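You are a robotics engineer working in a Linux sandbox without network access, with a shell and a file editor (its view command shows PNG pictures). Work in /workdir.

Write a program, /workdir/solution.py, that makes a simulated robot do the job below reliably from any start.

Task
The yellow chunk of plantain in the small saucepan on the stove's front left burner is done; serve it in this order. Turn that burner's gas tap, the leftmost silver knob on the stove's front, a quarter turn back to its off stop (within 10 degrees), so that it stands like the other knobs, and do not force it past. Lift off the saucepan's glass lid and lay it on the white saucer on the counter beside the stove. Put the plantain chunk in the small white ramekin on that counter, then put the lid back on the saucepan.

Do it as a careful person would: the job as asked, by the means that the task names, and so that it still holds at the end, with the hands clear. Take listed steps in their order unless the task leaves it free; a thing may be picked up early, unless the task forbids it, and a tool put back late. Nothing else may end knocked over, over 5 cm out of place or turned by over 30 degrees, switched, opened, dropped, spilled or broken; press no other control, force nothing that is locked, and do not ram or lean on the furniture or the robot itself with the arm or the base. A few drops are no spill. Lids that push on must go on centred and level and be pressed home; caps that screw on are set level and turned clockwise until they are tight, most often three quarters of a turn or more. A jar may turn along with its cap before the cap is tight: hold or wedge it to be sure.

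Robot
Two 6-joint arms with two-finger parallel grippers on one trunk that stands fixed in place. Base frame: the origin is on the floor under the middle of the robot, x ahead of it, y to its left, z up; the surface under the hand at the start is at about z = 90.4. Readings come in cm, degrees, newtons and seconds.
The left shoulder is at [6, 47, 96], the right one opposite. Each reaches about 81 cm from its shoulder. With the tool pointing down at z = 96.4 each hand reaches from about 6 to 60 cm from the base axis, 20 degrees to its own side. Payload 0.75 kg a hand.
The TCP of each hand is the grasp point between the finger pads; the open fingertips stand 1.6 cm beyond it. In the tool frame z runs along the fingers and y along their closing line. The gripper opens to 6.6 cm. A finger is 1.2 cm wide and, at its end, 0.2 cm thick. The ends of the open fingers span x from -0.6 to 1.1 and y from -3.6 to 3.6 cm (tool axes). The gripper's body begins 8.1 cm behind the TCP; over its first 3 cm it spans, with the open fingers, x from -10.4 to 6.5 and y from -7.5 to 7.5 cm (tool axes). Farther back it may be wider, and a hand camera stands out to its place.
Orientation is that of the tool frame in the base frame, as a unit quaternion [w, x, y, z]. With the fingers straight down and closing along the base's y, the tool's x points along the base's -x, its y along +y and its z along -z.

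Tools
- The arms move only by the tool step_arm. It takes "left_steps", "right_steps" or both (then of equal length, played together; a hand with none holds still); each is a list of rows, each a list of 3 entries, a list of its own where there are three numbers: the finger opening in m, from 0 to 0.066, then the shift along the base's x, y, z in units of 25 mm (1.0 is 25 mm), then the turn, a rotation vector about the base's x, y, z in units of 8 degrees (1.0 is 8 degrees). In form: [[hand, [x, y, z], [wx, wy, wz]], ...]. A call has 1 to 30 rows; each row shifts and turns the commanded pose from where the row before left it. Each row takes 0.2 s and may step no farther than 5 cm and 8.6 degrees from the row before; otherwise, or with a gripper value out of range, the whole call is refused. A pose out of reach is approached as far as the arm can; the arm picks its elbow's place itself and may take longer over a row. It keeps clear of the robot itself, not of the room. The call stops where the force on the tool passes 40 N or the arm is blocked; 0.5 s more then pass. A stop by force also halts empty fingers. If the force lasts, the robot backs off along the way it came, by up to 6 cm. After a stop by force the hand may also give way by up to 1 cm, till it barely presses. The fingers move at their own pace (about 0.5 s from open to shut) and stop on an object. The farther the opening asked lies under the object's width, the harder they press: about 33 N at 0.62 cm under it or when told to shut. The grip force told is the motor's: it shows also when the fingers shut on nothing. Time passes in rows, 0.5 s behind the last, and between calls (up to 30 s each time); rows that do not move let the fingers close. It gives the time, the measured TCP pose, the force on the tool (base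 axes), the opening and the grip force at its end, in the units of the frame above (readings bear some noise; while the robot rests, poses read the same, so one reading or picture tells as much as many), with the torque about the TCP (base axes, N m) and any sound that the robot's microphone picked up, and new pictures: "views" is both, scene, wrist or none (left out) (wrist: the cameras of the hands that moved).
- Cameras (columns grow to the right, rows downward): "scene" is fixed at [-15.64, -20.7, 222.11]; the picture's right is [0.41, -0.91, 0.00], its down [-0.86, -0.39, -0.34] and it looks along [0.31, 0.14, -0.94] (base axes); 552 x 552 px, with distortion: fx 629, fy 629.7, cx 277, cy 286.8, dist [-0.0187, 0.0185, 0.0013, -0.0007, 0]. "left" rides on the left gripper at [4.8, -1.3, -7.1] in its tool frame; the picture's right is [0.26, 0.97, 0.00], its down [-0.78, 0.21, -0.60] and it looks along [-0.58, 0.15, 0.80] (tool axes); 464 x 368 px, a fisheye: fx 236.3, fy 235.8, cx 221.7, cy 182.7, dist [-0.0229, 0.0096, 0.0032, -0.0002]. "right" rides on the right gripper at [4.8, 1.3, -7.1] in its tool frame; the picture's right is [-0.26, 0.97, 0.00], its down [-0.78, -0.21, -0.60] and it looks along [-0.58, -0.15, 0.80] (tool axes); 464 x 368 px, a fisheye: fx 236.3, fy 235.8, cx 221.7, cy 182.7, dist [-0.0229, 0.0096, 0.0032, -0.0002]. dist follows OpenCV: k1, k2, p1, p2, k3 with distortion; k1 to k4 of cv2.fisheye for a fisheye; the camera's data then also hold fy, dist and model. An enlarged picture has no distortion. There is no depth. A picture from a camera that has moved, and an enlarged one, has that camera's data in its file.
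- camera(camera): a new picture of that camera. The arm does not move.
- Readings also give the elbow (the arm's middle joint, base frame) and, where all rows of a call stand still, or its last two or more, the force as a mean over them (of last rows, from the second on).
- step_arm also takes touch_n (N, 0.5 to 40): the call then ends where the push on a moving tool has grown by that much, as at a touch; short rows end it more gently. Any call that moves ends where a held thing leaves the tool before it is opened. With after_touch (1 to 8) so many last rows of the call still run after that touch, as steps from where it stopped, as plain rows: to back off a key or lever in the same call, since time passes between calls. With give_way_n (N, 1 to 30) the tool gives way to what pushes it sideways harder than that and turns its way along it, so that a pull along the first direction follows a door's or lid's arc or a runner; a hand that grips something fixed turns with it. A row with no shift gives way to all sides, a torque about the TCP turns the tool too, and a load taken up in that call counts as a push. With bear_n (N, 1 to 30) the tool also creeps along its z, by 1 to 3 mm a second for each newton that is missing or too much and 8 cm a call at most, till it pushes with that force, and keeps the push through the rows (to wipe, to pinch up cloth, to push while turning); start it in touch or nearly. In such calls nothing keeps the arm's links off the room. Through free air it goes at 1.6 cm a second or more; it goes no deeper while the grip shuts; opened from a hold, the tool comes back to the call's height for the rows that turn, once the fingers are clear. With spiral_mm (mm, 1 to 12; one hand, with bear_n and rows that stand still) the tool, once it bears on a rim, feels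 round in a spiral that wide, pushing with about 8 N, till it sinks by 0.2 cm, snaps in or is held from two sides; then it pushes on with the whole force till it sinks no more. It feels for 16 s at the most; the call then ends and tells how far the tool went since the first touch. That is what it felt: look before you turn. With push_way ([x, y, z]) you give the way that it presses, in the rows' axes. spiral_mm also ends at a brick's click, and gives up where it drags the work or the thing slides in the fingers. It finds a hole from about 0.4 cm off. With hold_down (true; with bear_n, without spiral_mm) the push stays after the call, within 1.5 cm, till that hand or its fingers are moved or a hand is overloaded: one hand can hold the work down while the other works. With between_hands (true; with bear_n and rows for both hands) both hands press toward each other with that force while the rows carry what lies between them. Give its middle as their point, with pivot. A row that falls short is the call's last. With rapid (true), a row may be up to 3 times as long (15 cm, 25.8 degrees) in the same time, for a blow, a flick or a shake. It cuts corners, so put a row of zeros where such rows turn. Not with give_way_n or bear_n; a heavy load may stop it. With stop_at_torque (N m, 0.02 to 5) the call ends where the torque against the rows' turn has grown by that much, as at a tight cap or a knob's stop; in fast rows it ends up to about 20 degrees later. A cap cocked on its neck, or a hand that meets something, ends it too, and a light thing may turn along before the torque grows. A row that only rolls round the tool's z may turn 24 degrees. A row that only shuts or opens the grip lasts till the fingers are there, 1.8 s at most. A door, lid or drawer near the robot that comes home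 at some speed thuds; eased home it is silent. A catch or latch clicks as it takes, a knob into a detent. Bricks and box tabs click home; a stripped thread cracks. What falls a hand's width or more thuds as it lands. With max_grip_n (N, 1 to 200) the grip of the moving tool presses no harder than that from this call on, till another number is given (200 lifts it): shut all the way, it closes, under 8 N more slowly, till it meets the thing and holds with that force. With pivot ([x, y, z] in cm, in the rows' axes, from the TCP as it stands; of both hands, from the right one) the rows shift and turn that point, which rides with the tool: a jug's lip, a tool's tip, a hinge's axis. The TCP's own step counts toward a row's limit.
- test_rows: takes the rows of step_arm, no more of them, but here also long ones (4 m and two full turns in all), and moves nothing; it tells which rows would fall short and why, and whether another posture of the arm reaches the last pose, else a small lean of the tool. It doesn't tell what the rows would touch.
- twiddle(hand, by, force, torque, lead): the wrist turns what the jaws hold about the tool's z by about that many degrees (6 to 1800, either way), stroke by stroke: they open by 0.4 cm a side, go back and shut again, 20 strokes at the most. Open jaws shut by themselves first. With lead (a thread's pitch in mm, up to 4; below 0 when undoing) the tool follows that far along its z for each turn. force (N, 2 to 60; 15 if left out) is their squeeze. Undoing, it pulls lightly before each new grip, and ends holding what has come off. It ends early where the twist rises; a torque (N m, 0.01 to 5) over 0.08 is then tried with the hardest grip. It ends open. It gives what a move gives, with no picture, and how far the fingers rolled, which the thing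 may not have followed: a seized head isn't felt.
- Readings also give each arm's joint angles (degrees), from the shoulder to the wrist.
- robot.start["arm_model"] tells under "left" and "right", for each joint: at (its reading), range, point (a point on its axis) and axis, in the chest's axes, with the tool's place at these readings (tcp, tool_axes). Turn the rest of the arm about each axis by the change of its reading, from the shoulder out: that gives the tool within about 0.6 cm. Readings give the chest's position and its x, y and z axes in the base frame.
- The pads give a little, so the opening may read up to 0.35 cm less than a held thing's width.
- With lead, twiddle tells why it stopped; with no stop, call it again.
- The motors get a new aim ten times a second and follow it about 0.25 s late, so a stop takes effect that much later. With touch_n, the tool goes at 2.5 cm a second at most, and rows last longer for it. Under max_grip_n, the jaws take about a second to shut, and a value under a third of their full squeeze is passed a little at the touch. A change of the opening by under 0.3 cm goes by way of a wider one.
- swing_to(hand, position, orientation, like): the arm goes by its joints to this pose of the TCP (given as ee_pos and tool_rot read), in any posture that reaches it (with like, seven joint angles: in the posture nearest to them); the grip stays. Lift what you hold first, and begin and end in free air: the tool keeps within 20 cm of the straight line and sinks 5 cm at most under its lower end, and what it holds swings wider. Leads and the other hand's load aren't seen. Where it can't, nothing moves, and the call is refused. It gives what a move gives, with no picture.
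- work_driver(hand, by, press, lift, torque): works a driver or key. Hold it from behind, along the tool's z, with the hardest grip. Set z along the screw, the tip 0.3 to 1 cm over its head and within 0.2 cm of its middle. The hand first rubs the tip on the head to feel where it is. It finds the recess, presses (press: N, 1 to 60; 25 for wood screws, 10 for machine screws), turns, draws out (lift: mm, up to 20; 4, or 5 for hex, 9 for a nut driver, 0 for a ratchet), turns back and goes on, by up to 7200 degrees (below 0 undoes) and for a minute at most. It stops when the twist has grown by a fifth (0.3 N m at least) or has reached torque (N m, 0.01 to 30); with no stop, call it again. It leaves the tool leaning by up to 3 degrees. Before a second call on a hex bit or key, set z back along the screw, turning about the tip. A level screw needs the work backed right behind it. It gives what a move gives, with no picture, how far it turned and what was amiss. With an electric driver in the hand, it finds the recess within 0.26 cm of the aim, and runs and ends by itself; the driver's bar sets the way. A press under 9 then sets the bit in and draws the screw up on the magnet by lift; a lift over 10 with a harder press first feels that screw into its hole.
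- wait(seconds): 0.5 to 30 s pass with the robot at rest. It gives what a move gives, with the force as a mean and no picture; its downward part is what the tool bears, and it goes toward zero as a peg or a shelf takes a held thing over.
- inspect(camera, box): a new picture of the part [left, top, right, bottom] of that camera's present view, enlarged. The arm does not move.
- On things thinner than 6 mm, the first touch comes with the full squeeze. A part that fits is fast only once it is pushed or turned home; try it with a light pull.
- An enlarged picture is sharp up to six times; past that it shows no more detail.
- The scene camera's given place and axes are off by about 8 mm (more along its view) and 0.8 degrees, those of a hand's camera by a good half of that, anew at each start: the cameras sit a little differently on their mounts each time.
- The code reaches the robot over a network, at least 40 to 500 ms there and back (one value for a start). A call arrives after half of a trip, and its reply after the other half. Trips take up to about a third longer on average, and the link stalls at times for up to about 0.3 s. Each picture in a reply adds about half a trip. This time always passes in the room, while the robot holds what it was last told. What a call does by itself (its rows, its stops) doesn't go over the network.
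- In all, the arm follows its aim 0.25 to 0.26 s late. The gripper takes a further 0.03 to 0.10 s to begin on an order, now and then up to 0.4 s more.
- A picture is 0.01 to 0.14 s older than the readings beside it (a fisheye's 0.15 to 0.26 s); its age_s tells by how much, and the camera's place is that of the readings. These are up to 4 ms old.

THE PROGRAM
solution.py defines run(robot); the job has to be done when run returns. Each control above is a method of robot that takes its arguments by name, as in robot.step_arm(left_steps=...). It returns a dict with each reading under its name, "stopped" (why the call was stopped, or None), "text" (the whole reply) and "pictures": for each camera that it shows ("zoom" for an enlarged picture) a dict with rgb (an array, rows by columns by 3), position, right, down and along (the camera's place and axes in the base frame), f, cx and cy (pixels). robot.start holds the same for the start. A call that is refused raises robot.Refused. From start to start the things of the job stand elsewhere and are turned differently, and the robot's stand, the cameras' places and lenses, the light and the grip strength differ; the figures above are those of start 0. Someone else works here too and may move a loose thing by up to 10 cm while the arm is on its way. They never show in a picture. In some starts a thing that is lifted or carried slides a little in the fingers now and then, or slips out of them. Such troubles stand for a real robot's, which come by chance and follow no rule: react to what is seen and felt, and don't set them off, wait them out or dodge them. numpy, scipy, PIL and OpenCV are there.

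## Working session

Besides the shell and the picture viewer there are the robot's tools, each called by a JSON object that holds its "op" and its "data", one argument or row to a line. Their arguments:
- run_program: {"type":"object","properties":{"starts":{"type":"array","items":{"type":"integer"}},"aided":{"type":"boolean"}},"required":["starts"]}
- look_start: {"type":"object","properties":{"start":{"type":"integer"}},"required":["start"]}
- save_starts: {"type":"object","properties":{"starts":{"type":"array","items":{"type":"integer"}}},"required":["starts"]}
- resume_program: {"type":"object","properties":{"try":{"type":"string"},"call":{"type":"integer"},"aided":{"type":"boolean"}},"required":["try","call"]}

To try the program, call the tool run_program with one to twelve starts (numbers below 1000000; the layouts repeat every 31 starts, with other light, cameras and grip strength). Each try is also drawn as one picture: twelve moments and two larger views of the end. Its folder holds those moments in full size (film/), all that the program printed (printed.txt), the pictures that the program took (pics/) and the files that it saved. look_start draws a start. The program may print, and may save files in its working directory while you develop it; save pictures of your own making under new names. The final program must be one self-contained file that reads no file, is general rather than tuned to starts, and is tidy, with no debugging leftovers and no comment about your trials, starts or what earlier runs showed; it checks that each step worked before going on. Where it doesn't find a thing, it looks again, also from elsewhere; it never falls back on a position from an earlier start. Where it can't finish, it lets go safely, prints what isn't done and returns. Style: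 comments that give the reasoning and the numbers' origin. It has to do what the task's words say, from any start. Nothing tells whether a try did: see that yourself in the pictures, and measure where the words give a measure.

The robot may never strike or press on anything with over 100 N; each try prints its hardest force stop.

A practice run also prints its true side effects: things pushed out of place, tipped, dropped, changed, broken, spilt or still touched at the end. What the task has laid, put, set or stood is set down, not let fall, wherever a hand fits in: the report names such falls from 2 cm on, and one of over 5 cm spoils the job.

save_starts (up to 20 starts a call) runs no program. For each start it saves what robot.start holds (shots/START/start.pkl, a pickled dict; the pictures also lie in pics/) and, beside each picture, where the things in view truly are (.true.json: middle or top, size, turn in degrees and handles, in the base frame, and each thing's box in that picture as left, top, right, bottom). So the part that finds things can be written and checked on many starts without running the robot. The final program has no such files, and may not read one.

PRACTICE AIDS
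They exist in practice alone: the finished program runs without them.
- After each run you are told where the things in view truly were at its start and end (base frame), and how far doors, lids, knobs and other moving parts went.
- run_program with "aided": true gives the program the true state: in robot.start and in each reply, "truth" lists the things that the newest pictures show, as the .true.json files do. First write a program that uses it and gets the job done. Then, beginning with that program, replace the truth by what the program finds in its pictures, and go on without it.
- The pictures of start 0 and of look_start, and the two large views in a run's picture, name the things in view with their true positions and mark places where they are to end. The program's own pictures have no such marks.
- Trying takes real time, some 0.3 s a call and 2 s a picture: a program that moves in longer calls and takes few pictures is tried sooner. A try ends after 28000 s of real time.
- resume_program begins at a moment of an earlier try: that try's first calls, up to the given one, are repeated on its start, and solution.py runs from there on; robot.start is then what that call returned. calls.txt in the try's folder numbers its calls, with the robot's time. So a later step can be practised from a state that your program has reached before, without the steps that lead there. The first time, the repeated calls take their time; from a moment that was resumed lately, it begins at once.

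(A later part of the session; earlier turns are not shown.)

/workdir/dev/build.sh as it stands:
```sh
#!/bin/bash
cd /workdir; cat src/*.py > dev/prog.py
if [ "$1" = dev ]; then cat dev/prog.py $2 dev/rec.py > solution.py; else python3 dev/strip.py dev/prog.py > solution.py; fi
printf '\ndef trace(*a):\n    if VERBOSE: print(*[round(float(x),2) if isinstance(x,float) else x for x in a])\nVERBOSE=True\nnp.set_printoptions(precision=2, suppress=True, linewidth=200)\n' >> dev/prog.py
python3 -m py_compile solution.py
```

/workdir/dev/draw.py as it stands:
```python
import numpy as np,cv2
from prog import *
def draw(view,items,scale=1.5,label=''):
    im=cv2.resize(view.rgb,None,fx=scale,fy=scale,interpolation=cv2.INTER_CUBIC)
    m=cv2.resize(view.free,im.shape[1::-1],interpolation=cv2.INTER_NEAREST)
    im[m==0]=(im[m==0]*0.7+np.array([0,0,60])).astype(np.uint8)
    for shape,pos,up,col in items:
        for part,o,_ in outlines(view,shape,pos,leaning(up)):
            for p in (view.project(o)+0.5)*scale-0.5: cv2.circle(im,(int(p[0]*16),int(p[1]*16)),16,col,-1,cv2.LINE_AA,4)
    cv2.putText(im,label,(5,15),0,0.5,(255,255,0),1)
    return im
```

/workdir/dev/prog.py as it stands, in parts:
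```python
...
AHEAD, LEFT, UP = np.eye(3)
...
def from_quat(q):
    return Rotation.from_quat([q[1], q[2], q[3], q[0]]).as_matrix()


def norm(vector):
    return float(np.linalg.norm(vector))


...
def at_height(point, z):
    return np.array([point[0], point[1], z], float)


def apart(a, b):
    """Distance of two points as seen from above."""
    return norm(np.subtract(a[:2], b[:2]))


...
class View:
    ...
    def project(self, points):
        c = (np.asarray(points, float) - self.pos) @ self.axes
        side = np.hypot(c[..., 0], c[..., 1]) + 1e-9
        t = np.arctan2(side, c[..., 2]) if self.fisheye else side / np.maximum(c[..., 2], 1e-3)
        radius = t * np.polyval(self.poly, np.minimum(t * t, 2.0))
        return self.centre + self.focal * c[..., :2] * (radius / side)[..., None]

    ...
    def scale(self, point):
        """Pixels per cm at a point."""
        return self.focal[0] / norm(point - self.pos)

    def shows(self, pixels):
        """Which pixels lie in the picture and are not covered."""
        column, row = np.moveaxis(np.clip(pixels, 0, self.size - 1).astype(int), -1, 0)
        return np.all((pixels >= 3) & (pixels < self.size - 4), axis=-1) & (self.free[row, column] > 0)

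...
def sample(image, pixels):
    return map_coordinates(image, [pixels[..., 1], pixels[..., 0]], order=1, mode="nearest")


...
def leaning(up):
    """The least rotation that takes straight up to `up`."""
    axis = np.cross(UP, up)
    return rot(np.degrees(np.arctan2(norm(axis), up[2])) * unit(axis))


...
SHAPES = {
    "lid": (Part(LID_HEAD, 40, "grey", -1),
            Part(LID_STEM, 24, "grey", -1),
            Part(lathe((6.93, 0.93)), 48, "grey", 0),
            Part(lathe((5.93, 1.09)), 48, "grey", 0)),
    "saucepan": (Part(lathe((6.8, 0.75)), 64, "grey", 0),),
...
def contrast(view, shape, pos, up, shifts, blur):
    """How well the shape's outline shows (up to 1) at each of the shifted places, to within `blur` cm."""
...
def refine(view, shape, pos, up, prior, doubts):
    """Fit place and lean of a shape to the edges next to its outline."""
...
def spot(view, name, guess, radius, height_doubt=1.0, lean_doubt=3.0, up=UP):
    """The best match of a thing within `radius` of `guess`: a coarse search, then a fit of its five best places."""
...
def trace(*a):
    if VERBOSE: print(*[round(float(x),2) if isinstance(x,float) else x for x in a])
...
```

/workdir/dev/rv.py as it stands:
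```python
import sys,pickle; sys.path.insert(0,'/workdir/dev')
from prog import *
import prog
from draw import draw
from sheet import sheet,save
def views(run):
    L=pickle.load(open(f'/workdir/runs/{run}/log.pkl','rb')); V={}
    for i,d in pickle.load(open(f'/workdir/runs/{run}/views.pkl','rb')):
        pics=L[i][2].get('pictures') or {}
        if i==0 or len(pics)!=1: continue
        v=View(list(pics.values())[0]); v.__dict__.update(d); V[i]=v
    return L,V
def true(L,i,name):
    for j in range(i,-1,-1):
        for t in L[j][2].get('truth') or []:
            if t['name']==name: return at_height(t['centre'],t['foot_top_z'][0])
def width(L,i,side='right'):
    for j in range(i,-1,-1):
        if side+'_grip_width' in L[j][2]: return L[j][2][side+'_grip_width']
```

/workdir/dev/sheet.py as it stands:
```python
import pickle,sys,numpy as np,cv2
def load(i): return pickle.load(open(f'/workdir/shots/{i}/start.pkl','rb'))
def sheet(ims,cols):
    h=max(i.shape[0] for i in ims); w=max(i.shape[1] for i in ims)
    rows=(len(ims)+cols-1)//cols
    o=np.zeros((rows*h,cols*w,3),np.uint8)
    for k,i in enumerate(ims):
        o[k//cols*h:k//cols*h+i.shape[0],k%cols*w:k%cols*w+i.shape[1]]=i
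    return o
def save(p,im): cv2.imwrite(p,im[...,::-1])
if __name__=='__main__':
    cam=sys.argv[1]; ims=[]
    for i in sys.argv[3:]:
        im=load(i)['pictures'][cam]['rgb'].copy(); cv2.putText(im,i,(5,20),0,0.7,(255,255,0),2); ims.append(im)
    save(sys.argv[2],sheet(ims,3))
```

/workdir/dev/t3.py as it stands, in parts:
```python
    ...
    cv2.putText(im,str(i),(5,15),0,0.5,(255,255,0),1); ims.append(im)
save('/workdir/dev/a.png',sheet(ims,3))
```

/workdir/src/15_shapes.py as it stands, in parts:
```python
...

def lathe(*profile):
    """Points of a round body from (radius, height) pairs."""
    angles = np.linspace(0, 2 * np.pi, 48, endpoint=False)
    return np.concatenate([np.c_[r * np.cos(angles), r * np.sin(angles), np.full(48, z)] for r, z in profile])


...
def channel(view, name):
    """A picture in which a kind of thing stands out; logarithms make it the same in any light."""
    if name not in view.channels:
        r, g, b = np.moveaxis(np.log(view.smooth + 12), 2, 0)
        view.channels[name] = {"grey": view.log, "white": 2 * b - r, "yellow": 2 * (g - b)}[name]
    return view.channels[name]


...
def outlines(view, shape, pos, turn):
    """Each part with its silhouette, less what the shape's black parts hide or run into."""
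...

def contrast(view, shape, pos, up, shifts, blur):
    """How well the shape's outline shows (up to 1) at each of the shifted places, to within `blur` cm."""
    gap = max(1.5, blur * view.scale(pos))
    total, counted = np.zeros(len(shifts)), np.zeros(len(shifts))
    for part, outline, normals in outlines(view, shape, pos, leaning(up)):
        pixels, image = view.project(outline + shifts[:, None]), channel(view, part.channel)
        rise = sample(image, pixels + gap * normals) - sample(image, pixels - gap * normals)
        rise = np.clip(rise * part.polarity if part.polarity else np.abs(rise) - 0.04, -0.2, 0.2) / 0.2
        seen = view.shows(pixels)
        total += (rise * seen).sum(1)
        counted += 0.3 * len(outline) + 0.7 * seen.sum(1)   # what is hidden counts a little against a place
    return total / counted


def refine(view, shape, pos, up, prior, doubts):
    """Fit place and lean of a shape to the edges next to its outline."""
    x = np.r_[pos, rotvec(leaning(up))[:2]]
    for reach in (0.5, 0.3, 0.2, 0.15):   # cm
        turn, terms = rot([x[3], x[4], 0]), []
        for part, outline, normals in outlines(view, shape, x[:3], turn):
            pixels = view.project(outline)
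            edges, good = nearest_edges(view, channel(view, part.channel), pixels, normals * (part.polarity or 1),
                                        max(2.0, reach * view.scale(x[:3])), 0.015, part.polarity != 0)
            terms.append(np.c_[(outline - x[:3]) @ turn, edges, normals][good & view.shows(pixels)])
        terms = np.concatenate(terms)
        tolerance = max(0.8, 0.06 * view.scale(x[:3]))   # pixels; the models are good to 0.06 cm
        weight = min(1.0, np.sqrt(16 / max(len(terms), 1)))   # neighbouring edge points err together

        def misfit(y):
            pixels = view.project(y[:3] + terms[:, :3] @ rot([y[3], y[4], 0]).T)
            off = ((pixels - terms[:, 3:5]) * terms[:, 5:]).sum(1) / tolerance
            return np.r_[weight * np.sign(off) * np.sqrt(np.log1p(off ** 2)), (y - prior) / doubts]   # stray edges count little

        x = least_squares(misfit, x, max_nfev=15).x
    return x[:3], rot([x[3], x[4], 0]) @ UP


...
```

```bash
cd /workdir/dev && cat > t4.py <<'E'
# relative error of target vs held lid, against truth
from rv import *
import re,time
prog.VERBOSE=False
def tr(L,i,name):
    for j in range(i,-1,-1):
        for t in L[j][2].get('truth') or []:
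            if t['name']==name: return t
def foot(L,i,name):
    t=tr(L,i,name)
    if name=='saucepan':
        return None
    return at_height(t['centre'],t['foot_top_z'][0])
if __name__=='__main__':
    L,V=views('011_start0')
    for n in ('saucepan','saucepan lid'): print(tr(L,0,n)); print(tr(L,124,n))
    for run in ('011_start0','011_start22','011_start9'):
        L,V=views(run); T=open(f'../runs/{run}/trace.txt').read()
        pan=at_height(tr(L,0,'saucepan lid')['centre'],100.3)
        for m in re.finditer(r'#(\d+) held \[(.*?)\].*\n#\d+ sight (\w+) \[(.*?)\]',T):
            i=int(m[1]); name=m[3]; v=V[i]
            side='left' if 'left'==L[i][1].get('camera') else 'right'
            tl=tr(L,i,'saucepan lid'); tl=at_height(tl['centre'],tl['centre'][2]-2.75)
            tt=pan if name=='saucepan' else foot(L,i,name)
            g=np.array(m[4].split(),float)
            free=v.free.copy(); v.free[:]=cv2.circle(0*v.free,tuple(int(c) for c in v.centre),245,1,-1)
            lid=spot(v,'lid',v.tcp-4.65*UP,1.0,0.6,5.0); v.free=free
            s=spot(v,name,lid.pos+tt-tl+[0.5,0.5,0],3.0,0.5,1.0)
            print(run,i,name,'rel true',tt-tl,'err',s.pos-lid.pos-(tt-tl),'lean',np.degrees(s.up[:2]),'%.2f'%s.score,'abs',s.pos-tt)
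E
python3 t4.py
```

```text
{'name': 'saucepan', 'centre': [41.1, -36.7, 97.5], 'size': [26.7, 13.6, 8.6], 'yaw': -112.0, 'tilt': 0, 'foot_top_z': [93.2, 101.8], 'handles': [[38.0, -44.4, 100.5]]}
{'name': 'saucepan', 'centre': [41.1, -36.7, 97.5], 'size': [26.7, 13.6, 8.6], 'yaw': -112.0, 'tilt': 0, 'foot_top_z': [93.2, 101.8], 'handles': [[38.0, -44.4, 100.5]]}
{'name': 'saucepan lid', 'centre': [43.5, -30.8, 103.0], 'size': [13.8, 13.8, 5.5], 'yaw': -90.0, 'tilt': 0, 'foot_top_z': [100.3, 105.8], 'handles': [[43.5, -30.8, 105.1]]}
{'name': 'saucepan lid', 'centre': [39.1, -31.3, 110.0], 'size': [13.8, 13.8, 5.5], 'yaw': -91.0, 'tilt': 2, 'foot_top_z': [107.0, 113.0], 'handles': [[39.1, -31.3, 112.0]]}
011_start0 56 saucer rel true [ 3.1   4.1  -7.85] err [-0.15 -0.18 -0.03] lean [-0.32  0.73] 0.77 abs [-0.34  0.01  0.31]
011_start0 58 saucer rel true [ 0.9   2.3  -8.05] err [ 0.03 -0.18 -0.2 ] lean [-0.11 -0.16] 0.74 abs [-0.07  0.15  0.14]
011_start0 60 saucer rel true [ 0.3   1.9  -5.95] err [-0.06 -0.06 -0.19] lean [-0.13  0.23] 0.61 abs [-0.13  0.16  0.19]
011_start0 62 saucer rel true [ 0.3   1.   -3.05] err [-0.52 -0.13  0.15] lean [-0.04 -0.17] 0.23 abs [-0.6   0.17  0.51]
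011_start0 124 saucepan rel true [ 4.4   0.5  -6.95] err [-0.49 -0.   -0.16] lean [-0.06 -0.34] 0.73 abs [-0.51  0.24  0.19]
011_start0 126 saucepan rel true [ 1.7  -0.9  -6.75] err [-0.42  0.13 -0.09] lean [-0.1  -0.11] 0.57 abs [-0.49  0.31  0.18]
011_start0 128 saucepan rel true [ 0.6  -1.   -5.05] err [-0.3   0.04 -0.24] lean [0.07 0.08] 0.51 abs [-0.33  0.3   0.13]
011_start0 130 saucepan rel true [ 0.4  -0.7  -2.45] err [-0.32  0.02 -0.21] lean [-0.06 -0.37] 0.39 abs [-0.43  0.2   0.14]
011_start22 60 ramekin rel true [  2.     3.5  -14.75] err [ 0.27  0.03 -0.03] lean [-0.01  0.03] 0.54 abs [ 0.1   0.35 -0.03]
011_start22 62 ramekin rel true [ -1.     1.1  -12.15] err [ 0.21  0.04 -0.  ] lean [ 0.01 -0.02] 0.51 abs [-0.02  0.47  0.01]
011_start22 64 ramekin rel true [-1.1   0.7  -8.55] err [ 0.31  0.15 -0.4 ] lean [ 0.11 -0.38] 0.41 abs [ 0.13  0.56 -0.34]
011_start22 66 ramekin rel true [-0.6   0.4  -6.95] err [-0.35 -0.03  0.29] lean [0.11 0.48] 0.34 abs [-0.64  0.33  0.28]
011_start22 98 saucer rel true [  3.9   -3.6  -10.35] err [-0.04  0.39  0.1 ] lean [-0.68  0.17] 0.80 abs [-0.12  0.33  0.13]
011_start22 100 saucer rel true [ 0.9  -2.5  -8.25] err [ 0.08  0.18 -0.11] lean [-0.16  0.15] 0.69 abs [-0.01  0.06 -0.03]
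011_start22 102 saucer rel true [-0.2  -1.5  -5.75] err [ 0.09  0.05 -0.17] lean [-0.24 -0.06] 0.61 abs [-0.02 -0.06 -0.08]
011_start22 104 saucer rel true [ 0.   -0.7  -3.75] err [ 0.3  -0.1  -0.21] lean [ 0.13 -0.74] 0.34 abs [ 0.14 -0.19 -0.14]
011_start22 172 ramekin rel true [  3.3   -4.5  -15.15] err [-0.09  0.43  0.39] lean [-0.23  0.11] 0.95 abs [-0.08  0.42  0.49]
011_start22 174 ramekin rel true [ -0.1   -2.5  -14.75] err [0.09 0.11 0.26] lean [-0.06  0.07] 0.73 abs [0.12 0.03 0.37]
011_start22 176 ramekin rel true [ -0.8   -1.   -10.35] err [-0.03  0.05  0.14] lean [-0.12  0.1 ] 0.73 abs [-0.08  0.02  0.26]
011_start22 178 ramekin rel true [-0.5  -0.5  -7.85] err [-0.07  0.13  0.19] lean [-0.23  0.06] 0.58 abs [-0.13  0.01  0.26]
011_start22 208 saucepan rel true [ 4.4   1.1  -6.75] err [-0.46 -0.19  0.13] lean [-0.22 -0.36] 0.59 abs [-0.33  0.16  0.15]
011_start22 210 saucepan rel true [ 2.   -0.7  -8.65] err [-0.24 -0.04  0.07] lean [-0.24  0.37] 0.57 abs [-0.12  0.31  0.06]
011_start22 212 saucepan rel true [ 0.9  -0.9  -5.05] err [-0.32  0.1   0.04] lean [-0.16  0.55] 0.54 abs [-0.33  0.44 -0.  ]
011_start22 214 saucepan rel true [ 0.9  -0.8  -2.85] err [-0.09  0.   -0.17] lean [-0.23  0.1 ] 0.28 abs [-0.15  0.33 -0.18]
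011_start9 56 saucer rel true [ 3.4   4.2  -8.95] err [ 0.31 -0.06 -0.26] lean [-0.39 -0.45] 0.68 abs [ 0.13 -0.04 -0.02]
011_start9 58 saucer rel true [ 0.    2.2  -8.25] err [ 0.18 -0.02 -0.2 ] lean [-0.12 -0.01] 0.61 abs [ 0.1  -0.04 -0.03]
011_start9 60 saucer rel true [-0.2   1.3  -5.75] err [ 0.08 -0.09 -0.14] lean [-0.51 -0.07] 0.61 abs [ 0.06 -0.13 -0.01]
011_start9 62 saucer rel true [-0.2   0.5  -3.95] err [ 0.08 -0.06 -0.18] lean [-0.21  0.11] 0.45 abs [ 0.12 -0.14 -0.03]
011_start9 123 saucepan rel true [ 4.2   1.3  -6.85] err [ 0.   -0.17  0.01] lean [-1.05  0.28] 0.58 abs [-0.04 -0.14  0.21]
011_start9 125 saucepan rel true [ 1.5  -0.7  -7.35] err [ 0.25 -0.18 -0.13] lean [-0.31  0.32] 0.59 abs [ 0.17 -0.11  0.13]
011_start9 127 saucepan rel true [ 0.3  -0.9  -5.05] err [ 0.23 -0.1  -0.18] lean [-0.06  0.26] 0.46 abs [ 0.21 -0.11  0.15]
011_start9 129 saucepan rel true [ 0.6  -0.4  -2.55] err [ 0.53  0.21 -0.23] lean [-0.22 -0.17] 0.24 abs [0.48 0.22 0.04]
```

```bash
cd /workdir/dev && cat > t5.py <<'E'
from t4 import *
import matplotlib; 
E
python3 -c "import matplotlib; print(matplotlib.__version__)"; cat > t5.py <<'E'
from t4 import *
# unwrap the rim: rows = radius 5..8 at rim height, cols = angle
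ims=[]
for run,idx in (('011_start0',(74,77,124,126,128)),('011_start22',(118,121,208,210,212)),('011_start9',(74,77,123,125,127))):
    L,V=views(run); pan=at_height(tr(L,0,'saucepan lid')['centre'],100.3)
    for i in idx:
        v=V[i]
        if i>122:
            tl=tr(L,i,'saucepan lid'); tl=at_height(tl['centre'],tl['centre'][2]-2.75)
            free=v.free.copy(); v.free[:]=cv2.circle(0*v.free,tuple(int(c) for c in v.centre),245,1,-1)
            lid=spot(v,'lid',v.tcp-4.65*UP,1.0,0.6,5.0); v.free=free
            p=lid.pos+pan-tl; up=UP
        else:
            s=spot(v,'saucepan',pan,2,0.5,2); p,up=s.pos,s.up
        a=np.radians(np.arange(-180,180,0.5)); r=np.arange(8,5,-0.025)
        P=p+np.stack([r[:,None]*np.cos(a),r[:,None]*np.sin(a),np.full((len(r),len(a)),0.75)],-1)@leaning(up).T
        px=v.project(P).astype(np.float32)
        im=cv2.remap(v.rgb,px[...,0],px[...,1],cv2.INTER_CUBIC)
        im=np.clip(im.astype(float)*1.5,0,255).astype(np.uint8)
        for rr in (6.8,6.25): im[int(round((8-rr)/0.025)),::8]=(255,0,0)
        cv2.putText(im,f'{run} {i}',(5,15),0,0.5,(255,255,0),1); ims.append(im)
save('/workdir/dev/a.png',sheet([ims[k] for j in range(5) for k in (j,j+5,j+10)],3))
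E
python3 t5.py
```

```text
Traceback (most recent call last):
  File "<string>", line 1, in <module>
    import matplotlib; print(matplotlib.__version__)
    ^^^^^^^^^^^^^^^^^
ModuleNotFoundError: No module named 'matplotlib'
```

View /workdir/dev/a.png

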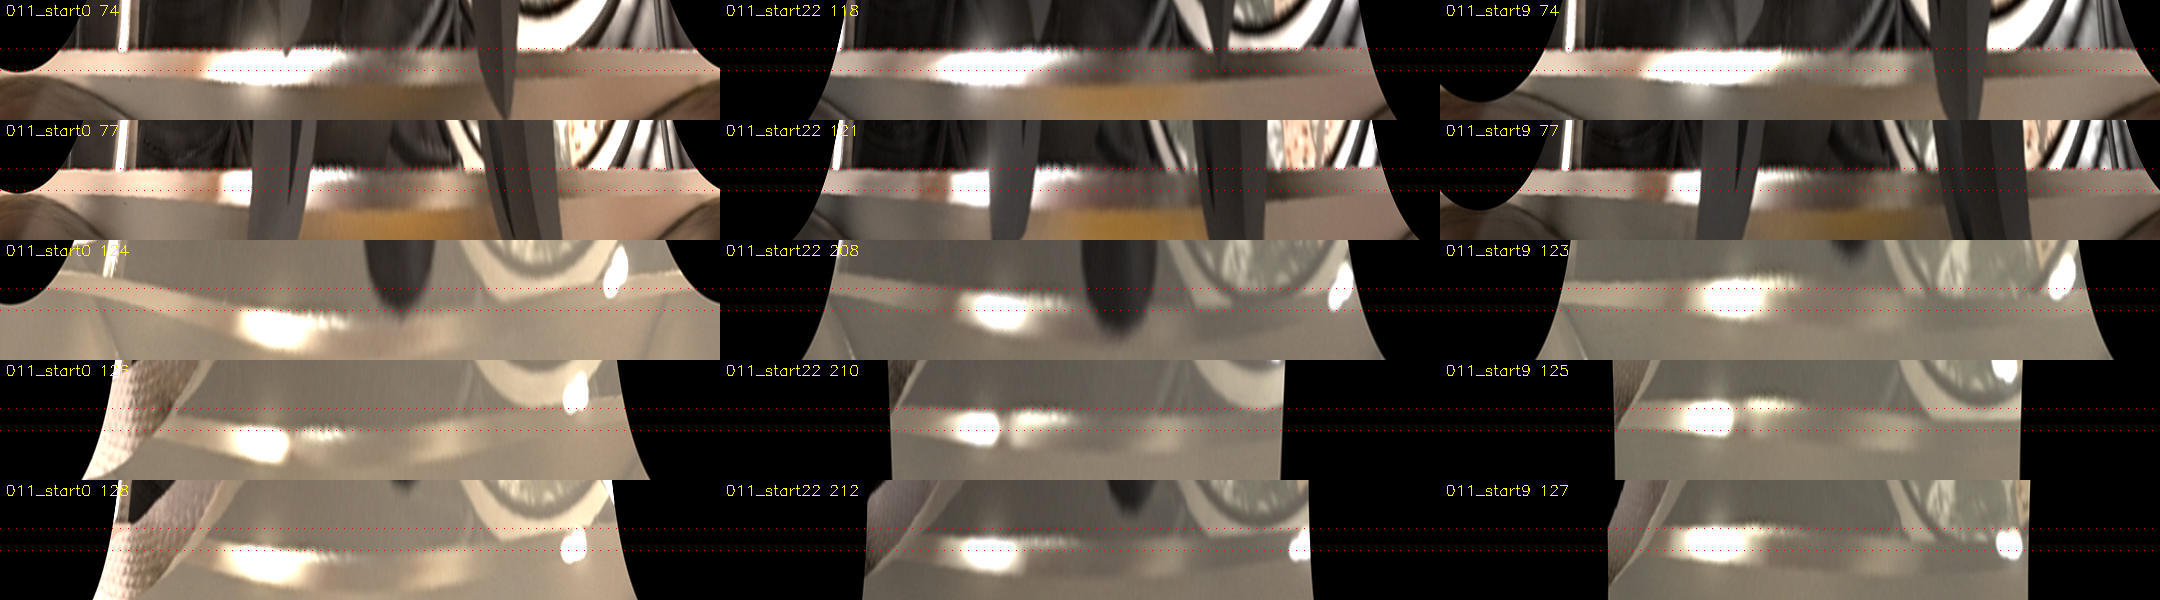

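```bash
cd /workdir/dev && cat > t6.py <<'E'
from t4 import *
for run in ('011_start0','011_start22','011_start9'):
    L,V=views(run); T=open(f'../runs/{run}/trace.txt').read()
    out=[]
    for m in re.finditer(r'#(\d+) (held|sight lid) \[(.*?)\] lean \[(.*?)\]',T):
        i=int(m[1]); t=tr(L,i,'saucepan lid'); c=np.array(t['centre']); h=np.array(t['handles'][0]); 
        ln=np.array(m[4].split(),float)
        out.append(f"{i}{m[2][0]} est({ln[0]:.1f},{ln[1]:.1f}) true {t['tilt']} ext {t['foot_top_z'][1]-t['foot_top_z'][0]:.1f}")
    print(run,' | '.join(out))
E
python3 t6.py
```

```text
011_start0 41s est(-2.3,0.6) true 0 ext 5.5 | 43s est(-0.3,-0.1) true 0 ext 5.5 | 45s est(0.1,0.1) true 0 ext 5.5 | 48h est(0.4,0.0) true 0 ext 5.5 | 56h est(0.3,-0.1) true 1 ext 5.8 | 58h est(-0.6,-0.6) true 1 ext 5.8 | 60h est(-0.6,0.0) true 1 ext 5.8 | 62h est(0.6,0.2) true 0 ext 5.6 | 68s est(1.6,0.8) true 1 ext 5.8 | 108s est(1.9,0.4) true 1 ext 5.8 | 110s est(2.1,0.3) true 1 ext 5.8 | 112s est(1.6,-0.1) true 1 ext 5.8 | 115h est(1.9,0.3) true 0 ext 5.7 | 124h est(-0.4,0.1) true 2 ext 6.0 | 126h est(0.4,0.2) true 1 ext 5.9 | 128h est(-0.7,-0.7) true 2 ext 6.1 | 130h est(-0.3,0.1) true 2 ext 6.0 | 136s est(0.8,-0.3) true 0 ext 5.5
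011_start22 44s est(0.8,2.0) true 0 ext 5.5 | 46s est(0.0,-0.1) true 0 ext 5.5 | 48s est(-0.2,-0.3) true 0 ext 5.5 | 52h est(0.1,-0.1) true 0 ext 5.5 | 60h est(-0.2,1.1) true 0 ext 5.7 | 62h est(0.3,-0.3) true 1 ext 5.7 | 64h est(-0.0,0.0) true 0 ext 5.6 | 66h est(1.0,0.7) true 1 ext 5.8 | 72s est(0.2,0.5) true 0 ext 5.5 | 84s est(2.0,0.7) true 0 ext 5.5 | 86s est(-0.6,0.1) true 0 ext 5.5 | 88s est(0.1,-0.1) true 0 ext 5.5 | 92h est(-0.4,0.3) true 0 ext 5.6 | 98h est(0.3,0.0) true 0 ext 5.6 | 100h est(0.1,-0.3) true 0 ext 5.6 | 102h est(-0.4,-0.2) true 0 ext 5.7 | 104h est(0.3,0.2) true 1 ext 5.7 | 110s est(3.6,-1.4) true 4 ext 6.7 | 157s est(3.5,-1.4) true 4 ext 6.7 | 159s est(3.4,-1.6) true 4 ext 6.7 | 161s est(2.9,-1.6) true 4 ext 6.7 | 164h est(3.6,-1.2) true 4 ext 6.7 | 172h est(-0.6,-0.3) true 0 ext 5.5 | 174h est(-1.3,1.4) true 2 ext 6.1 | 176h est(-0.4,0.4) true 0 ext 5.6 | 178h est(-0.3,0.0) true 0 ext 5.6 | 184s est(-0.4,0.3) true 0 ext 5.5 | 193s est(1.9,-0.5) true 0 ext 5.5 | 195s est(-0.1,-0.2) true 0 ext 5.5 | 197s est(0.1,-0.0) true 0 ext 5.5 | 201h est(0.2,0.1) true 0 ext 5.5 | 208h est(-1.0,-0.2) true 1 ext 5.8 | 210h est(-1.6,-0.5) true 2 ext 6.1 | 212h est(-0.4,-0.4) true 1 ext 5.7 | 214h est(0.1,-0.4) true 1 ext 5.7 | 220s est(0.4,0.1) true 1 ext 5.7
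011_start9 41s est(-0.5,-1.4) true 0 ext 5.5 | 43s est(-0.2,-0.3) true 0 ext 5.5 | 45s est(0.1,0.2) true 0 ext 5.5 | 48h est(0.0,0.1) true 0 ext 5.5 | 56h est(3.1,-1.9) true 4 ext 6.7 | 58h est(-0.3,-0.4) true 0 ext 5.6 | 60h est(-0.0,0.2) true 0 ext 5.6 | 62h est(-0.5,-0.4) true 0 ext 5.6 | 68s est(2.6,2.9) true 5 ext 7.1 | 107s est(1.6,4.0) true 5 ext 7.1 | 109s est(1.3,3.5) true 5 ext 7.1 | 111s est(1.4,3.7) true 5 ext 7.1 | 114h est(1.8,4.0) true 5 ext 7.1 | 123h est(0.1,0.2) true 1 ext 5.9 | 125h est(-0.4,-0.3) true 1 ext 5.8 | 127h est(-0.9,-0.6) true 1 ext 5.9 | 129h est(0.2,-0.0) true 1 ext 5.9 | 135s est(-0.4,1.0) true 1 ext 5.7
```

```bash
cd /workdir/dev && python3 lg.py rows 011_start9 61 68 | cut -c1-190; python3 lg.py rows 011_start22 103 110 | cut -c1-190;  python3 lg.py rows 011_start0 61 68 | cut -c1-190; python3 - <<'E'
from t4 import *
L,V=views('011_start9')
print(L[64][2]['text'][:900])
for i in (62,68,107): print(i,tr(L,i,'saucepan lid'),tr(L,i,'saucer')['centre'])
L,V=views('011_start22')
for i in (104,110): print(i,tr(L,i,'saucepan lid'),tr(L,i,'saucer')['centre'])
E
```

```text
61 r lay_lid>go d [ 0.08  0.77 -2.06] w0 p [51.55, 5.69, 98.59] F [3.0, 3.0, 4.9] g 3.85 30.8 
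63 r lay_lid>go d [-0.15  0.4  -1.89] w1 p [51.3, 6.12, 96.44] F [-7.4, -10.2, 0.2] g 3.85 30.8 
64 r bring_lid>lay_lid d [0. 0. 0.] w0 p [51.4, 6.26, 95.98] F [9.8, 12.0, 8.5] g 3.85 30.6 
65 r bring_lid>lay_lid>grip d [0. 0. 0.] w0 p [51.38, 6.16, 95.7] F [-2.0, -4.7, 2.8] g 6.55 0.1 
66 r bring_lid>lay_lid d [-1.41 -1.44  2.22] w0 p [50.1, 4.85, 95.8] F [17.0, 21.1, 0.0] g 6.55 0.1 
67 r lay_lid>go d [-2.28 -2.34  3.79] w0 p [47.87, 2.67, 99.67] F [16.8, 19.3, 1.1] g 6.56 0.1 
103 l lay_lid>go d [-0.12 -0.91 -2.02] w0 p [63.86, 14.95, 98.44] F [3.7, -1.3, 3.9] g 3.83 32.7 
105 l lay_lid>go d [-0.2  -0.62 -1.51] w0 p [63.72, 14.19, 96.66] F [6.9, -2.2, 4.1] g 3.83 33.0 
106 l bring_lid>lay_lid d [0. 0. 0.] w0 p [63.86, 14.1, 96.02] F [17.3, -8.3, 9.6] g 3.83 32.9 
107 l bring_lid>lay_lid>grip d [0. 0. 0.] w0 p [63.83, 14.06, 96.04] F [0.0, -0.6, -0.7] g 6.62 0.0 
108 l bring_lid>lay_lid d [-1.52  0.88  2.43] w0 p [62.28, 15.02, 95.95] F [25.4, -14.2, 1.4] g 6.62 0.0 
109 l lay_lid>go d [-2.39  1.37  4.17] w0 p [60.1, 16.18, 100.52] F [22.9, -11.7, 1.5] g 6.62 0.0 
61 r lay_lid>go d [ 0.12  1.06 -2.27] w1 p [54.23, -4.28, 98.09] F [-15.9, -13.2, -5.1] g 3.89 32.8 
63 r lay_lid>go d [ 0.12  0.84 -0.83] w1 p [54.24, -3.6, 97.22] F [-20.4, -19.4, -6.6] g 3.89 33.2 
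64 r bring_lid>lay_lid d [0. 0. 0.] w0 p [54.52, -3.31, 96.37] F [14.7, 12.1, 12.4] g 3.89 33.2 
65 r bring_lid>lay_lid>grip d [0. 0. 0.] w0 p [54.48, -3.33, 96.41] F [-11.3, -12.0, -4.4] g 6.59 0.1 
66 r bring_lid>lay_lid d [-1.17 -1.06  2.55] w0 p [53.41, -4.23, 96.35] F [22.0, 19.0, 1.5] g 6.59 0.1 
67 r lay_lid>go d [-1.87 -1.69  4.32] w0 p [51.7, -5.73, 100.91] F [18.7, 17.8, 1.6] g 6.59 0.1 
time: 100.6
left_ee_pos: [30.0, 47.05, 116.68]
left_tool_rot: [-0.004, 0.001, 1.0, 0.001]
left_wrist_force: [0.1, -0.3, -0.9]
left_mean force: [-0.09, -0.12, -0.18]
left_moment: [0.0, -0.02, -0.01]
left_grip_width: 6.6
left_grasp_force: 0.2
left_joint angles: [0.0, -18.7, 0.0, 88.6, -0.1, 110.7, -0.3]
left_elbow: [1.96, 46.85, 126.3]
right_ee_pos: [51.4, 6.26, 95.98]
right_tool_rot: [0.342, -0.37, 0.852, 0.141]
right_wrist_force: [9.8, 12.0, 8.5]
right_mean force: [5.66, 6.11, 7.03]
right_moment: [-0.12, 0.28, 0.04]
right_grip_width: 3.85
right_grasp_force: 30.6
right_joint angles: [50.4, 48.1, 0.0, 43.9, -4.4, 44.7, 5.3]
right_elbow: [23.17, -26.76, 111.44]
right joints allow a turn about the tool's z of: [170.0, -180.0]
chest position: [-0.03, -0.02, 96.02]
chest axes: [[1.0, 0.0, 0.0002], [0.0, 1.0, 0.0001], [-0.0002, -0.0001, 1.0]]
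62 {'name': 'saucepan lid', 'centre': [51.6, 5.9, 96.7], 'size': [13.8, 13.8, 5.5], 'yaw': -74.0, 'tilt': 0, 'foot_top_z': [93.9, 99.5], 'handles': [[51.6, 5.9, 98.7]]} [51.4, 6.4, 90.9]
68 {'name': 'saucepan lid', 'centre': [50.9, 5.8, 94.2], 'size': [13.8, 13.8, 5.5], 'yaw': -67.0, 'tilt': 5, 'foot_top_z': [90.6, 97.7], 'handles': [[51.0, 6.0, 96.2]]} [51.4, 6.5, 90.9]
107 {'name': 'saucepan lid', 'centre': [50.9, 5.8, 94.2], 'size': [13.8, 13.8, 5.5], 'yaw': -67.0, 'tilt': 5, 'foot_top_z': [90.6, 97.7], 'handles': [[51.0, 6.0, 96.2]]} [51.4, 6.5, 90.9]
104 {'name': 'saucepan lid', 'centre': [63.8, 15.1, 96.5], 'size': [13.8, 13.8, 5.5], 'yaw': -50.0, 'tilt': 1, 'foot_top_z': [93.7, 99.4], 'handles': [[63.8, 15.2, 98.6]]} [63.8, 14.4, 90.9]
110 {'name': 'saucepan lid', 'centre': [63.3, 14.5, 94.1], 'size': [13.8, 13.8, 5.5], 'yaw': -53.0, 'tilt': 4, 'foot_top_z': [90.8, 97.5], 'handles': [[63.4, 14.5, 96.2]]} [63.8, 14.4, 90.9]
```

```bash
cd /workdir/dev && python3 lg.py rows 011_start22 115 146 | cut -c1-150; python3 - <<'E'
from t4 import *
L,V=views('011_start22')
for i in (124,127): print(i,np.degrees(np.arccos(-from_quat([r for r in [L[j][2].get('right_tool_rot') for j in range(i,0,-1)] if r][0])[2,2])))
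for i in (118,124,136,140,146): print(i,tr(L,i,'fried plantain chunk'),tr(L,i,'ramekin')['centre'],tr(L,i,'saucepan')['centre'])
E
python3 lg.py pics 011_start22 3 1.2 121 124 136 138 140 146
```

```text
115 r travel>go d [ 7.74 -0.47 -2.29] w12 p [53.16, -20.49, 108.09] F [-18.9, -9.5, -9.1] g 6.57 0.1 
116 r travel>go d [-0.01 -0.06  0.18] w0 p [53.27, -20.44, 108.29] F [-20.5, -10.2, -9.5] g 6.57 0.0 
117 r serve_plantain>grip d [0. 0. 0.] w0 p [53.31, -20.47, 108.31] F [-15.2, -7.8, -5.7] g 5.37 0.1 
120 r serve_plantain>go d [ 0.64 -0.7  -3.85] w2 p [53.93, -21.19, 104.55] F [0.6, 0.6, 3.5] g 5.37 0.1 
123 r serve_plantain>go d [-0.35  0.56 -3.97] w4 p [53.84, -20.88, 99.74] F [12.2, 6.7, 4.6] g 5.37 0.1 
125 r serve_plantain>go d [-0.33  0.23 -1.74] w1 p [53.53, -20.6, 97.64] F [18.7, 8.1, 5.4] g 5.38 0.1 
126 r serve_plantain>close_in d [-0.02 -0.05 -1.24] w0 p [53.52, -20.55, 97.71] F [15.2, 8.6, 11.2] g 5.35 0.0 
127 r serve_plantain>close_in d [-0.   -0.03 -0.35] w0 p [53.54, -20.54, 97.74] F [16.0, 7.8, 13.2] g 5.35 0.1 
128 r serve_plantain>grip d [0. 0. 0.] w0 p [53.32, -20.68, 97.42] F [0.3, 0.5, 3.3] g 3.35 10.5 
129 r serve_plantain>go d [0.   0.   7.66] w0 p [53.34, -20.65, 103.76] F [-7.8, -3.8, -8.5] g 3.35 9.7 
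130 r travel>go d [0.   0.   3.12] w0 p [53.24, -20.7, 108.03] F [-18.3, -9.8, -10.9] g 3.35 9.6 
131 r travel>go d [ 0.1   0.05 -1.15] w1 p [53.27, -20.66, 107.28] F [1.4, 2.2, 6.4] g 3.35 9.9 
132 r travel>go d [-3.03  8.42 -0.4 ] w9 p [50.38, -12.45, 106.49] F [-7.3, -5.2, 0.4] g 3.35 9.6 
133 r travel>go d [-3.23  8.61 -0.55] w10 p [47.04, -3.74, 105.64] F [-10.1, -10.6, -3.7] g 3.35 10.4 
134 r travel>go d [-2.99  8.31 -0.71] w10 p [44.26, 4.47, 104.77] F [-14.3, -18.7, -7.1] g 3.35 9.1 
135 r travel>go d [-0.21  0.1   0.16] w0 p [44.27, 4.89, 104.7] F [5.8, 7.8, 6.2] g 3.35 9.6 
137 r serve_plantain>go d [ 1.08  0.37 -1.43] w1 p [44.73, 5.18, 103.54] F [-16.0, -20.1, -6.5] g 3.35 10.2 
139 r serve_plantain>go d [ 1.3   0.89 -2.87] w0 p [46.08, 6.05, 100.68] F [-15.8, -20.6, -5.0] g 3.35 9.9 
141 r serve_plantain>go d [ 0.55  0.7  -2.56] w0 p [46.76, 6.86, 98.22] F [-2.9, -3.6, 2.6] g 3.35 9.7 
142 r serve_plantain>close_in d [ 0.12  0.23 -2.1 ] w0 p [46.92, 6.94, 96.0] F [-16.3, -21.9, -4.4] g 3.35 9.8 
143 r serve_plantain>grip d [0. 0. 0.] w0 p [46.93, 6.93, 95.99] F [1.4, -0.1, -0.4] g 4.26 0.1 
144 r serve_plantain d [-1.46 -1.92  3.19] w0 p [45.66, 5.22, 96.93] F [16.6, 20.5, -0.3] g 4.26 0.0 
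145 r serve_plantain>go d [-2.1  -2.76  4.9 ] w0 p [43.78, 2.68, 102.27] F [15.5, 19.3, 1.6] g 4.26 0.1 
124 19.352894670051622
127 22.285588532994808
118 {'name': 'fried plantain chunk', 'centre': [53.5, -20.8, 95.3], 'size': [3.6, 3.6, 3.4], 'yaw': -90.0, 'tilt': 0, 'foot_top_z': [93.6, 97.0]} [47.4, 6.7, 92.5] [51.1, -26.7, 97.5]
124 {'name': 'fried plantain chunk', 'centre': [53.5, -20.8, 95.3], 'size': [3.6, 3.6, 3.4], 'yaw': -90.0, 'tilt': 0, 'foot_top_z': [93.6, 97.0]} [47.4, 6.7, 92.5] [51.1, -26.7, 97.5]
136 {'name': 'fried plantain chunk', 'centre': [44.8, 5.2, 102.7], 'size': [3.6, 3.6, 3.4], 'yaw': -64.0, 'tilt': 16, 'foot_top_z': [100.4, 105.0]} [47.4, 6.7, 92.5] [51.1, -26.7, 97.5]
140 {'name': 'fried plantain chunk', 'centre': [46.7, 6.2, 98.7], 'size': [3.6, 3.6, 3.4], 'yaw': -65.0, 'tilt': 15, 'foot_top_z': [96.4, 100.9]} [47.4, 6.7, 92.5] [51.1, -26.7, 97.5]
146 {'name': 'fried plantain chunk', 'centre': [48.0, 7.7, 92.1], 'size': [3.6, 3.6, 3.4], 'yaw': -66.0, 'tilt': 0, 'foot_top_z': [90.4, 93.8]} [47.3, 6.7, 92.5] [51.1, -26.7, 97.5]
```

View /workdir/dev/a.png

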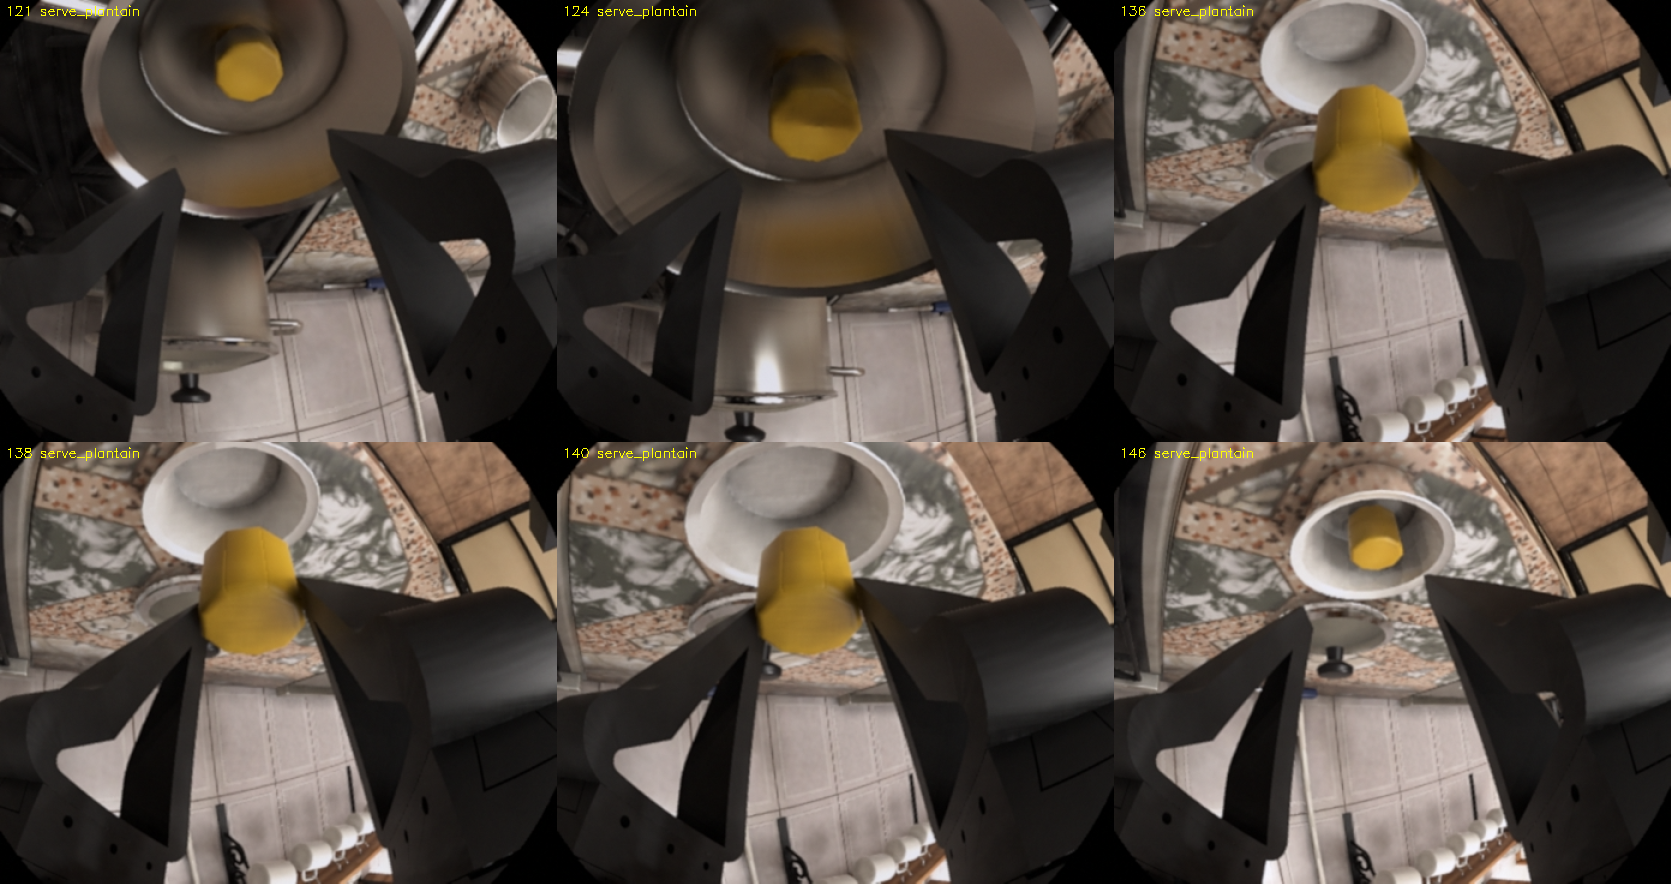

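```bash
cd /workdir/dev && cat > t7.py <<'E'
# true vs best false score (search wide, true place excluded)
from t4 import *
def cands(view,name,guess,radius,hd,ld,n=8,step=0.3):
    shape=SHAPES[name]
    grid=np.arange(-radius,radius+1e-6,step); heights=np.arange(-round(hd/0.5),round(hd/0.5)+1)*0.5
    shifts=np.stack(np.meshgrid(grid,grid,heights),-1).reshape(-1,3); shifts=shifts[np.hypot(shifts[:,0],shifts[:,1])<=radius]
    scores=contrast(view,shape,guess,UP,shifts,step)
    prior=np.r_[guess,0,0]; doubts=np.array([radius,radius,hd,ld,ld]); out=[]
    for _ in range(n):
        s=shifts[scores.argmax()]; scores[np.linalg.norm(shifts-s,axis=1)<1.5]=-1
        p,u=refine(view,shape,guess+s,UP,prior,doubts); out.append((contrast(view,shape,p,u,np.zeros((1,3)),0.1)[0],p))
    return out
if __name__=='__main__':
  for run in ('011_start0','011_start22','011_start9'):
    L,V=views(run); T=open(f'../runs/{run}/trace.txt').read(); last=None
    pan=at_height(tr(L,0,'saucepan lid')['centre'],100.3)
    for m in re.finditer(r'#(\d+) sight (\w+) ',T):
        i=int(m[1]); name=m[2]
        if last and last[0]==name and i-last[1]<4: last=(name,i); continue
        last=(name,i)
        t=pan if name=='saucepan' else foot(L,i,'saucepan lid' if name=='lid' else name)
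        t0=time.time(); c=cands(V[i],name,t+[3,-4,0],13,0.5,1.5); dt=time.time()-t0
        tru=max([s for s,p in c if apart(p,t)<1.0],default=0); f=[(s,p-t) for s,p in c if apart(p,t)>2.0]
        f=max(f,key=lambda a:a[0]) if f else (0,0)
        print(run[4:],i,name,'true %.2f false %.2f'%(tru,f[0]),f[1],'%.1fs'%dt)
E
python3 t7.py
```

```text
start0 41 lid true 0.77 false 0.40 [  0.73 -13.     0.54] 0.6s
start0 56 saucer true 0.77 false 0.37 [14.39 -6.73 -0.03] 0.4s
start0 68 lid true 0.75 false 0.36 [13.1  -1.16 -0.37] 0.6s
start0 74 saucepan true 0.54 false 0.47 [-3.46  1.81 -0.72] 0.4s
start0 91 ramekin true 0.78 false 0.44 [10.28 -9.92 -0.44] 0.3s
start0 102 ramekin true 0.87 false 0.46 [13.78 -4.05 -0.12] 0.3s
start0 108 lid true 0.77 false 0.33 [16.51 -3.95 -0.23] 0.6s
start0 124 saucepan true 0.73 false 0.57 [ 12.04 -12.63   0.48] 0.3s
start0 136 lid true 0.79 false 0.37 [  6.34 -14.39   0.03] 0.6s
start22 44 lid true 0.79 false 0.33 [5.5  7.34 0.29] 0.6s
start22 60 ramekin true 0.54 false 0.57 [12.73  3.91  0.41] 0.3s
start22 72 lid true 0.78 false 0.35 [15.08 -6.04  0.21] 0.6s
start22 84 lid true 0.79 false 0.47 [  6.91 -13.34  -0.32] 0.6s
start22 98 saucer true 0.81 false 0.47 [ -2.45 -15.1   -0.07] 0.4s
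start22 110 lid true 0.82 false 0.45 [  0.76 -12.88   0.02] 0.6s
start22 118 saucepan true 0.79 false 0.39 [13.19  0.34 -0.64] 0.3s
start22 136 ramekin true 0.58 false 0.47 [10.19  3.48  0.37] 0.3s
start22 146 ramekin true 0.77 false 0.51 [10.94 -7.7   0.58] 0.3s
start22 157 lid true 0.82 false 0.45 [ -0.06 -15.66  -0.54] 0.5s
start22 172 ramekin true 0.95 false 0.35 [ 9.75 -3.27  0.31] 0.4s
start22 184 lid true 0.81 false 0.51 [16.39 -5.33 -0.06] 0.6s
start22 193 lid true 0.80 false 0.38 [13.95 -7.06  0.51] 0.6s
start22 208 saucepan true 0.59 false 0.52 [ 10.32 -14.71   0.48] 0.3s
start22 220 lid true 0.83 false 0.35 [7.01 8.61 0.02] 0.6s
start9 41 lid true 0.85 false 0.33 [  7.55 -10.22  -0.4 ] 0.6s
start9 56 saucer true 0.67 false 0.43 [15.49 -2.14  0.32] 0.3s
start9 68 lid true 0.68 false 0.43 [11.81  4.05  0.25] 0.6s
start9 74 saucepan true 0.72 false 0.43 [12.98  0.87 -0.43] 0.4s
start9 90 ramekin true 0.84 false 0.39 [13.71 -2.73 -0.01] 0.3s
start9 100 ramekin true 0.92 false 0.51 [ 9.33 -1.34  0.69] 0.3s
start9 107 lid true 0.74 false 0.38 [13.61 -3.36  0.1 ] 0.6s
start9 123 saucepan true 0.59 false 0.52 [ 15.36 -12.18  -0.08] 0.3s
start9 135 lid true 0.86 false 0.33 [ 6.97  7.64 -0.05] 0.6s
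```

```bash
cd /workdir/dev && python3 - <<'E'
s=open('../src/15_shapes.py').read()
old=s[s.index("def contrast("):s.index("def refine(")]
new='''def contrast(view, shape, pos, up, shifts, blur):
    """How well the shape's outline shows (up to 1) at each of the shifted places, to within `blur` cm.

    What counts is that the picture changes across the outline and not along it.
    A speckled counter thus scores near 0, and a faint rim behind glass still scores well.
    """
    gap = max(1.5, blur * view.scale(pos))
    total, counted = np.zeros(len(shifts)), np.zeros(len(shifts))
    for part, outline, normals in outlines(view, shape, pos, leaning(up)):
        pixels, image = view.project(outline + shifts[:, None]), channel(view, part.channel)
        across, along = (sample(image, pixels + gap * way) - sample(image, pixels - gap * way)
                         for way in (normals, normals[:, ::-1] * [1, -1]))
        across = across * part.polarity if part.polarity else np.abs(across)
        fit = (np.maximum(across, 0) - 1.5 * np.abs(along)) / (np.abs(across) + 1.5 * np.abs(along) + EPS)   # 0.03 is about the grain
        seen = view.shows(pixels)
        total += (np.maximum(fit, FLO) * seen).sum(1)
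        counted += 0.3 * len(outline) + 0.7 * seen.sum(1)   # what is hidden counts a little against a place
    return total / counted


'''
s=s.replace(old,new).replace("def lathe(","EPS=0.02;FLO=-0.5\ndef lathe(")
open('../src/15_shapes.py','w').write(s)
E
./build.sh dev; python3 t7.py | awk '{printf "%s %s %s %s/%s | ", $1,$2,$3,$5,$7} NR%3==0{print ""}'
```

```text
start0 41 lid 0.47/0.10 | start0 56 saucer 0.53/0.08 | start0 68 lid 0.54/0.06 | 
start0 74 saucepan 0.55/0.28 | start0 91 ramekin 0.60/0.19 | start0 102 ramekin 0.61/0.10 | 
start0 108 lid 0.54/0.06 | start0 124 saucepan 0.56/0.16 | start0 136 lid 0.51/0.09 | 
start22 44 lid 0.49/0.10 | start22 60 ramekin 0.39/0.45 | start22 72 lid 0.52/0.02 | 
start22 84 lid 0.48/0.09 | start22 98 saucer 0.54/0.12 | start22 110 lid 0.56/0.17 | 
start22 118 saucepan 0.55/0.19 | start22 136 ramekin 0.42/0.22 | start22 146 ramekin 0.56/0.11 | 
start22 157 lid 0.57/0.06 | start22 172 ramekin 0.67/0.08 | start22 184 lid 0.50/0.11 | 
start22 193 lid 0.50/0.05 | start22 208 saucepan 0.44/0.12 | start22 220 lid 0.53/0.09 | 
start9 41 lid 0.54/0.06 | start9 56 saucer 0.54/0.16 | start9 68 lid 0.38/0.02 | 
start9 74 saucepan 0.51/0.27 | start9 90 ramekin 0.63/0.19 | start9 100 ramekin 0.65/0.25 | 
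start9 107 lid 0.48/0.16 | start9 123 saucepan 0.45/0.17 | start9 135 lid 0.55/0.09 | 
```

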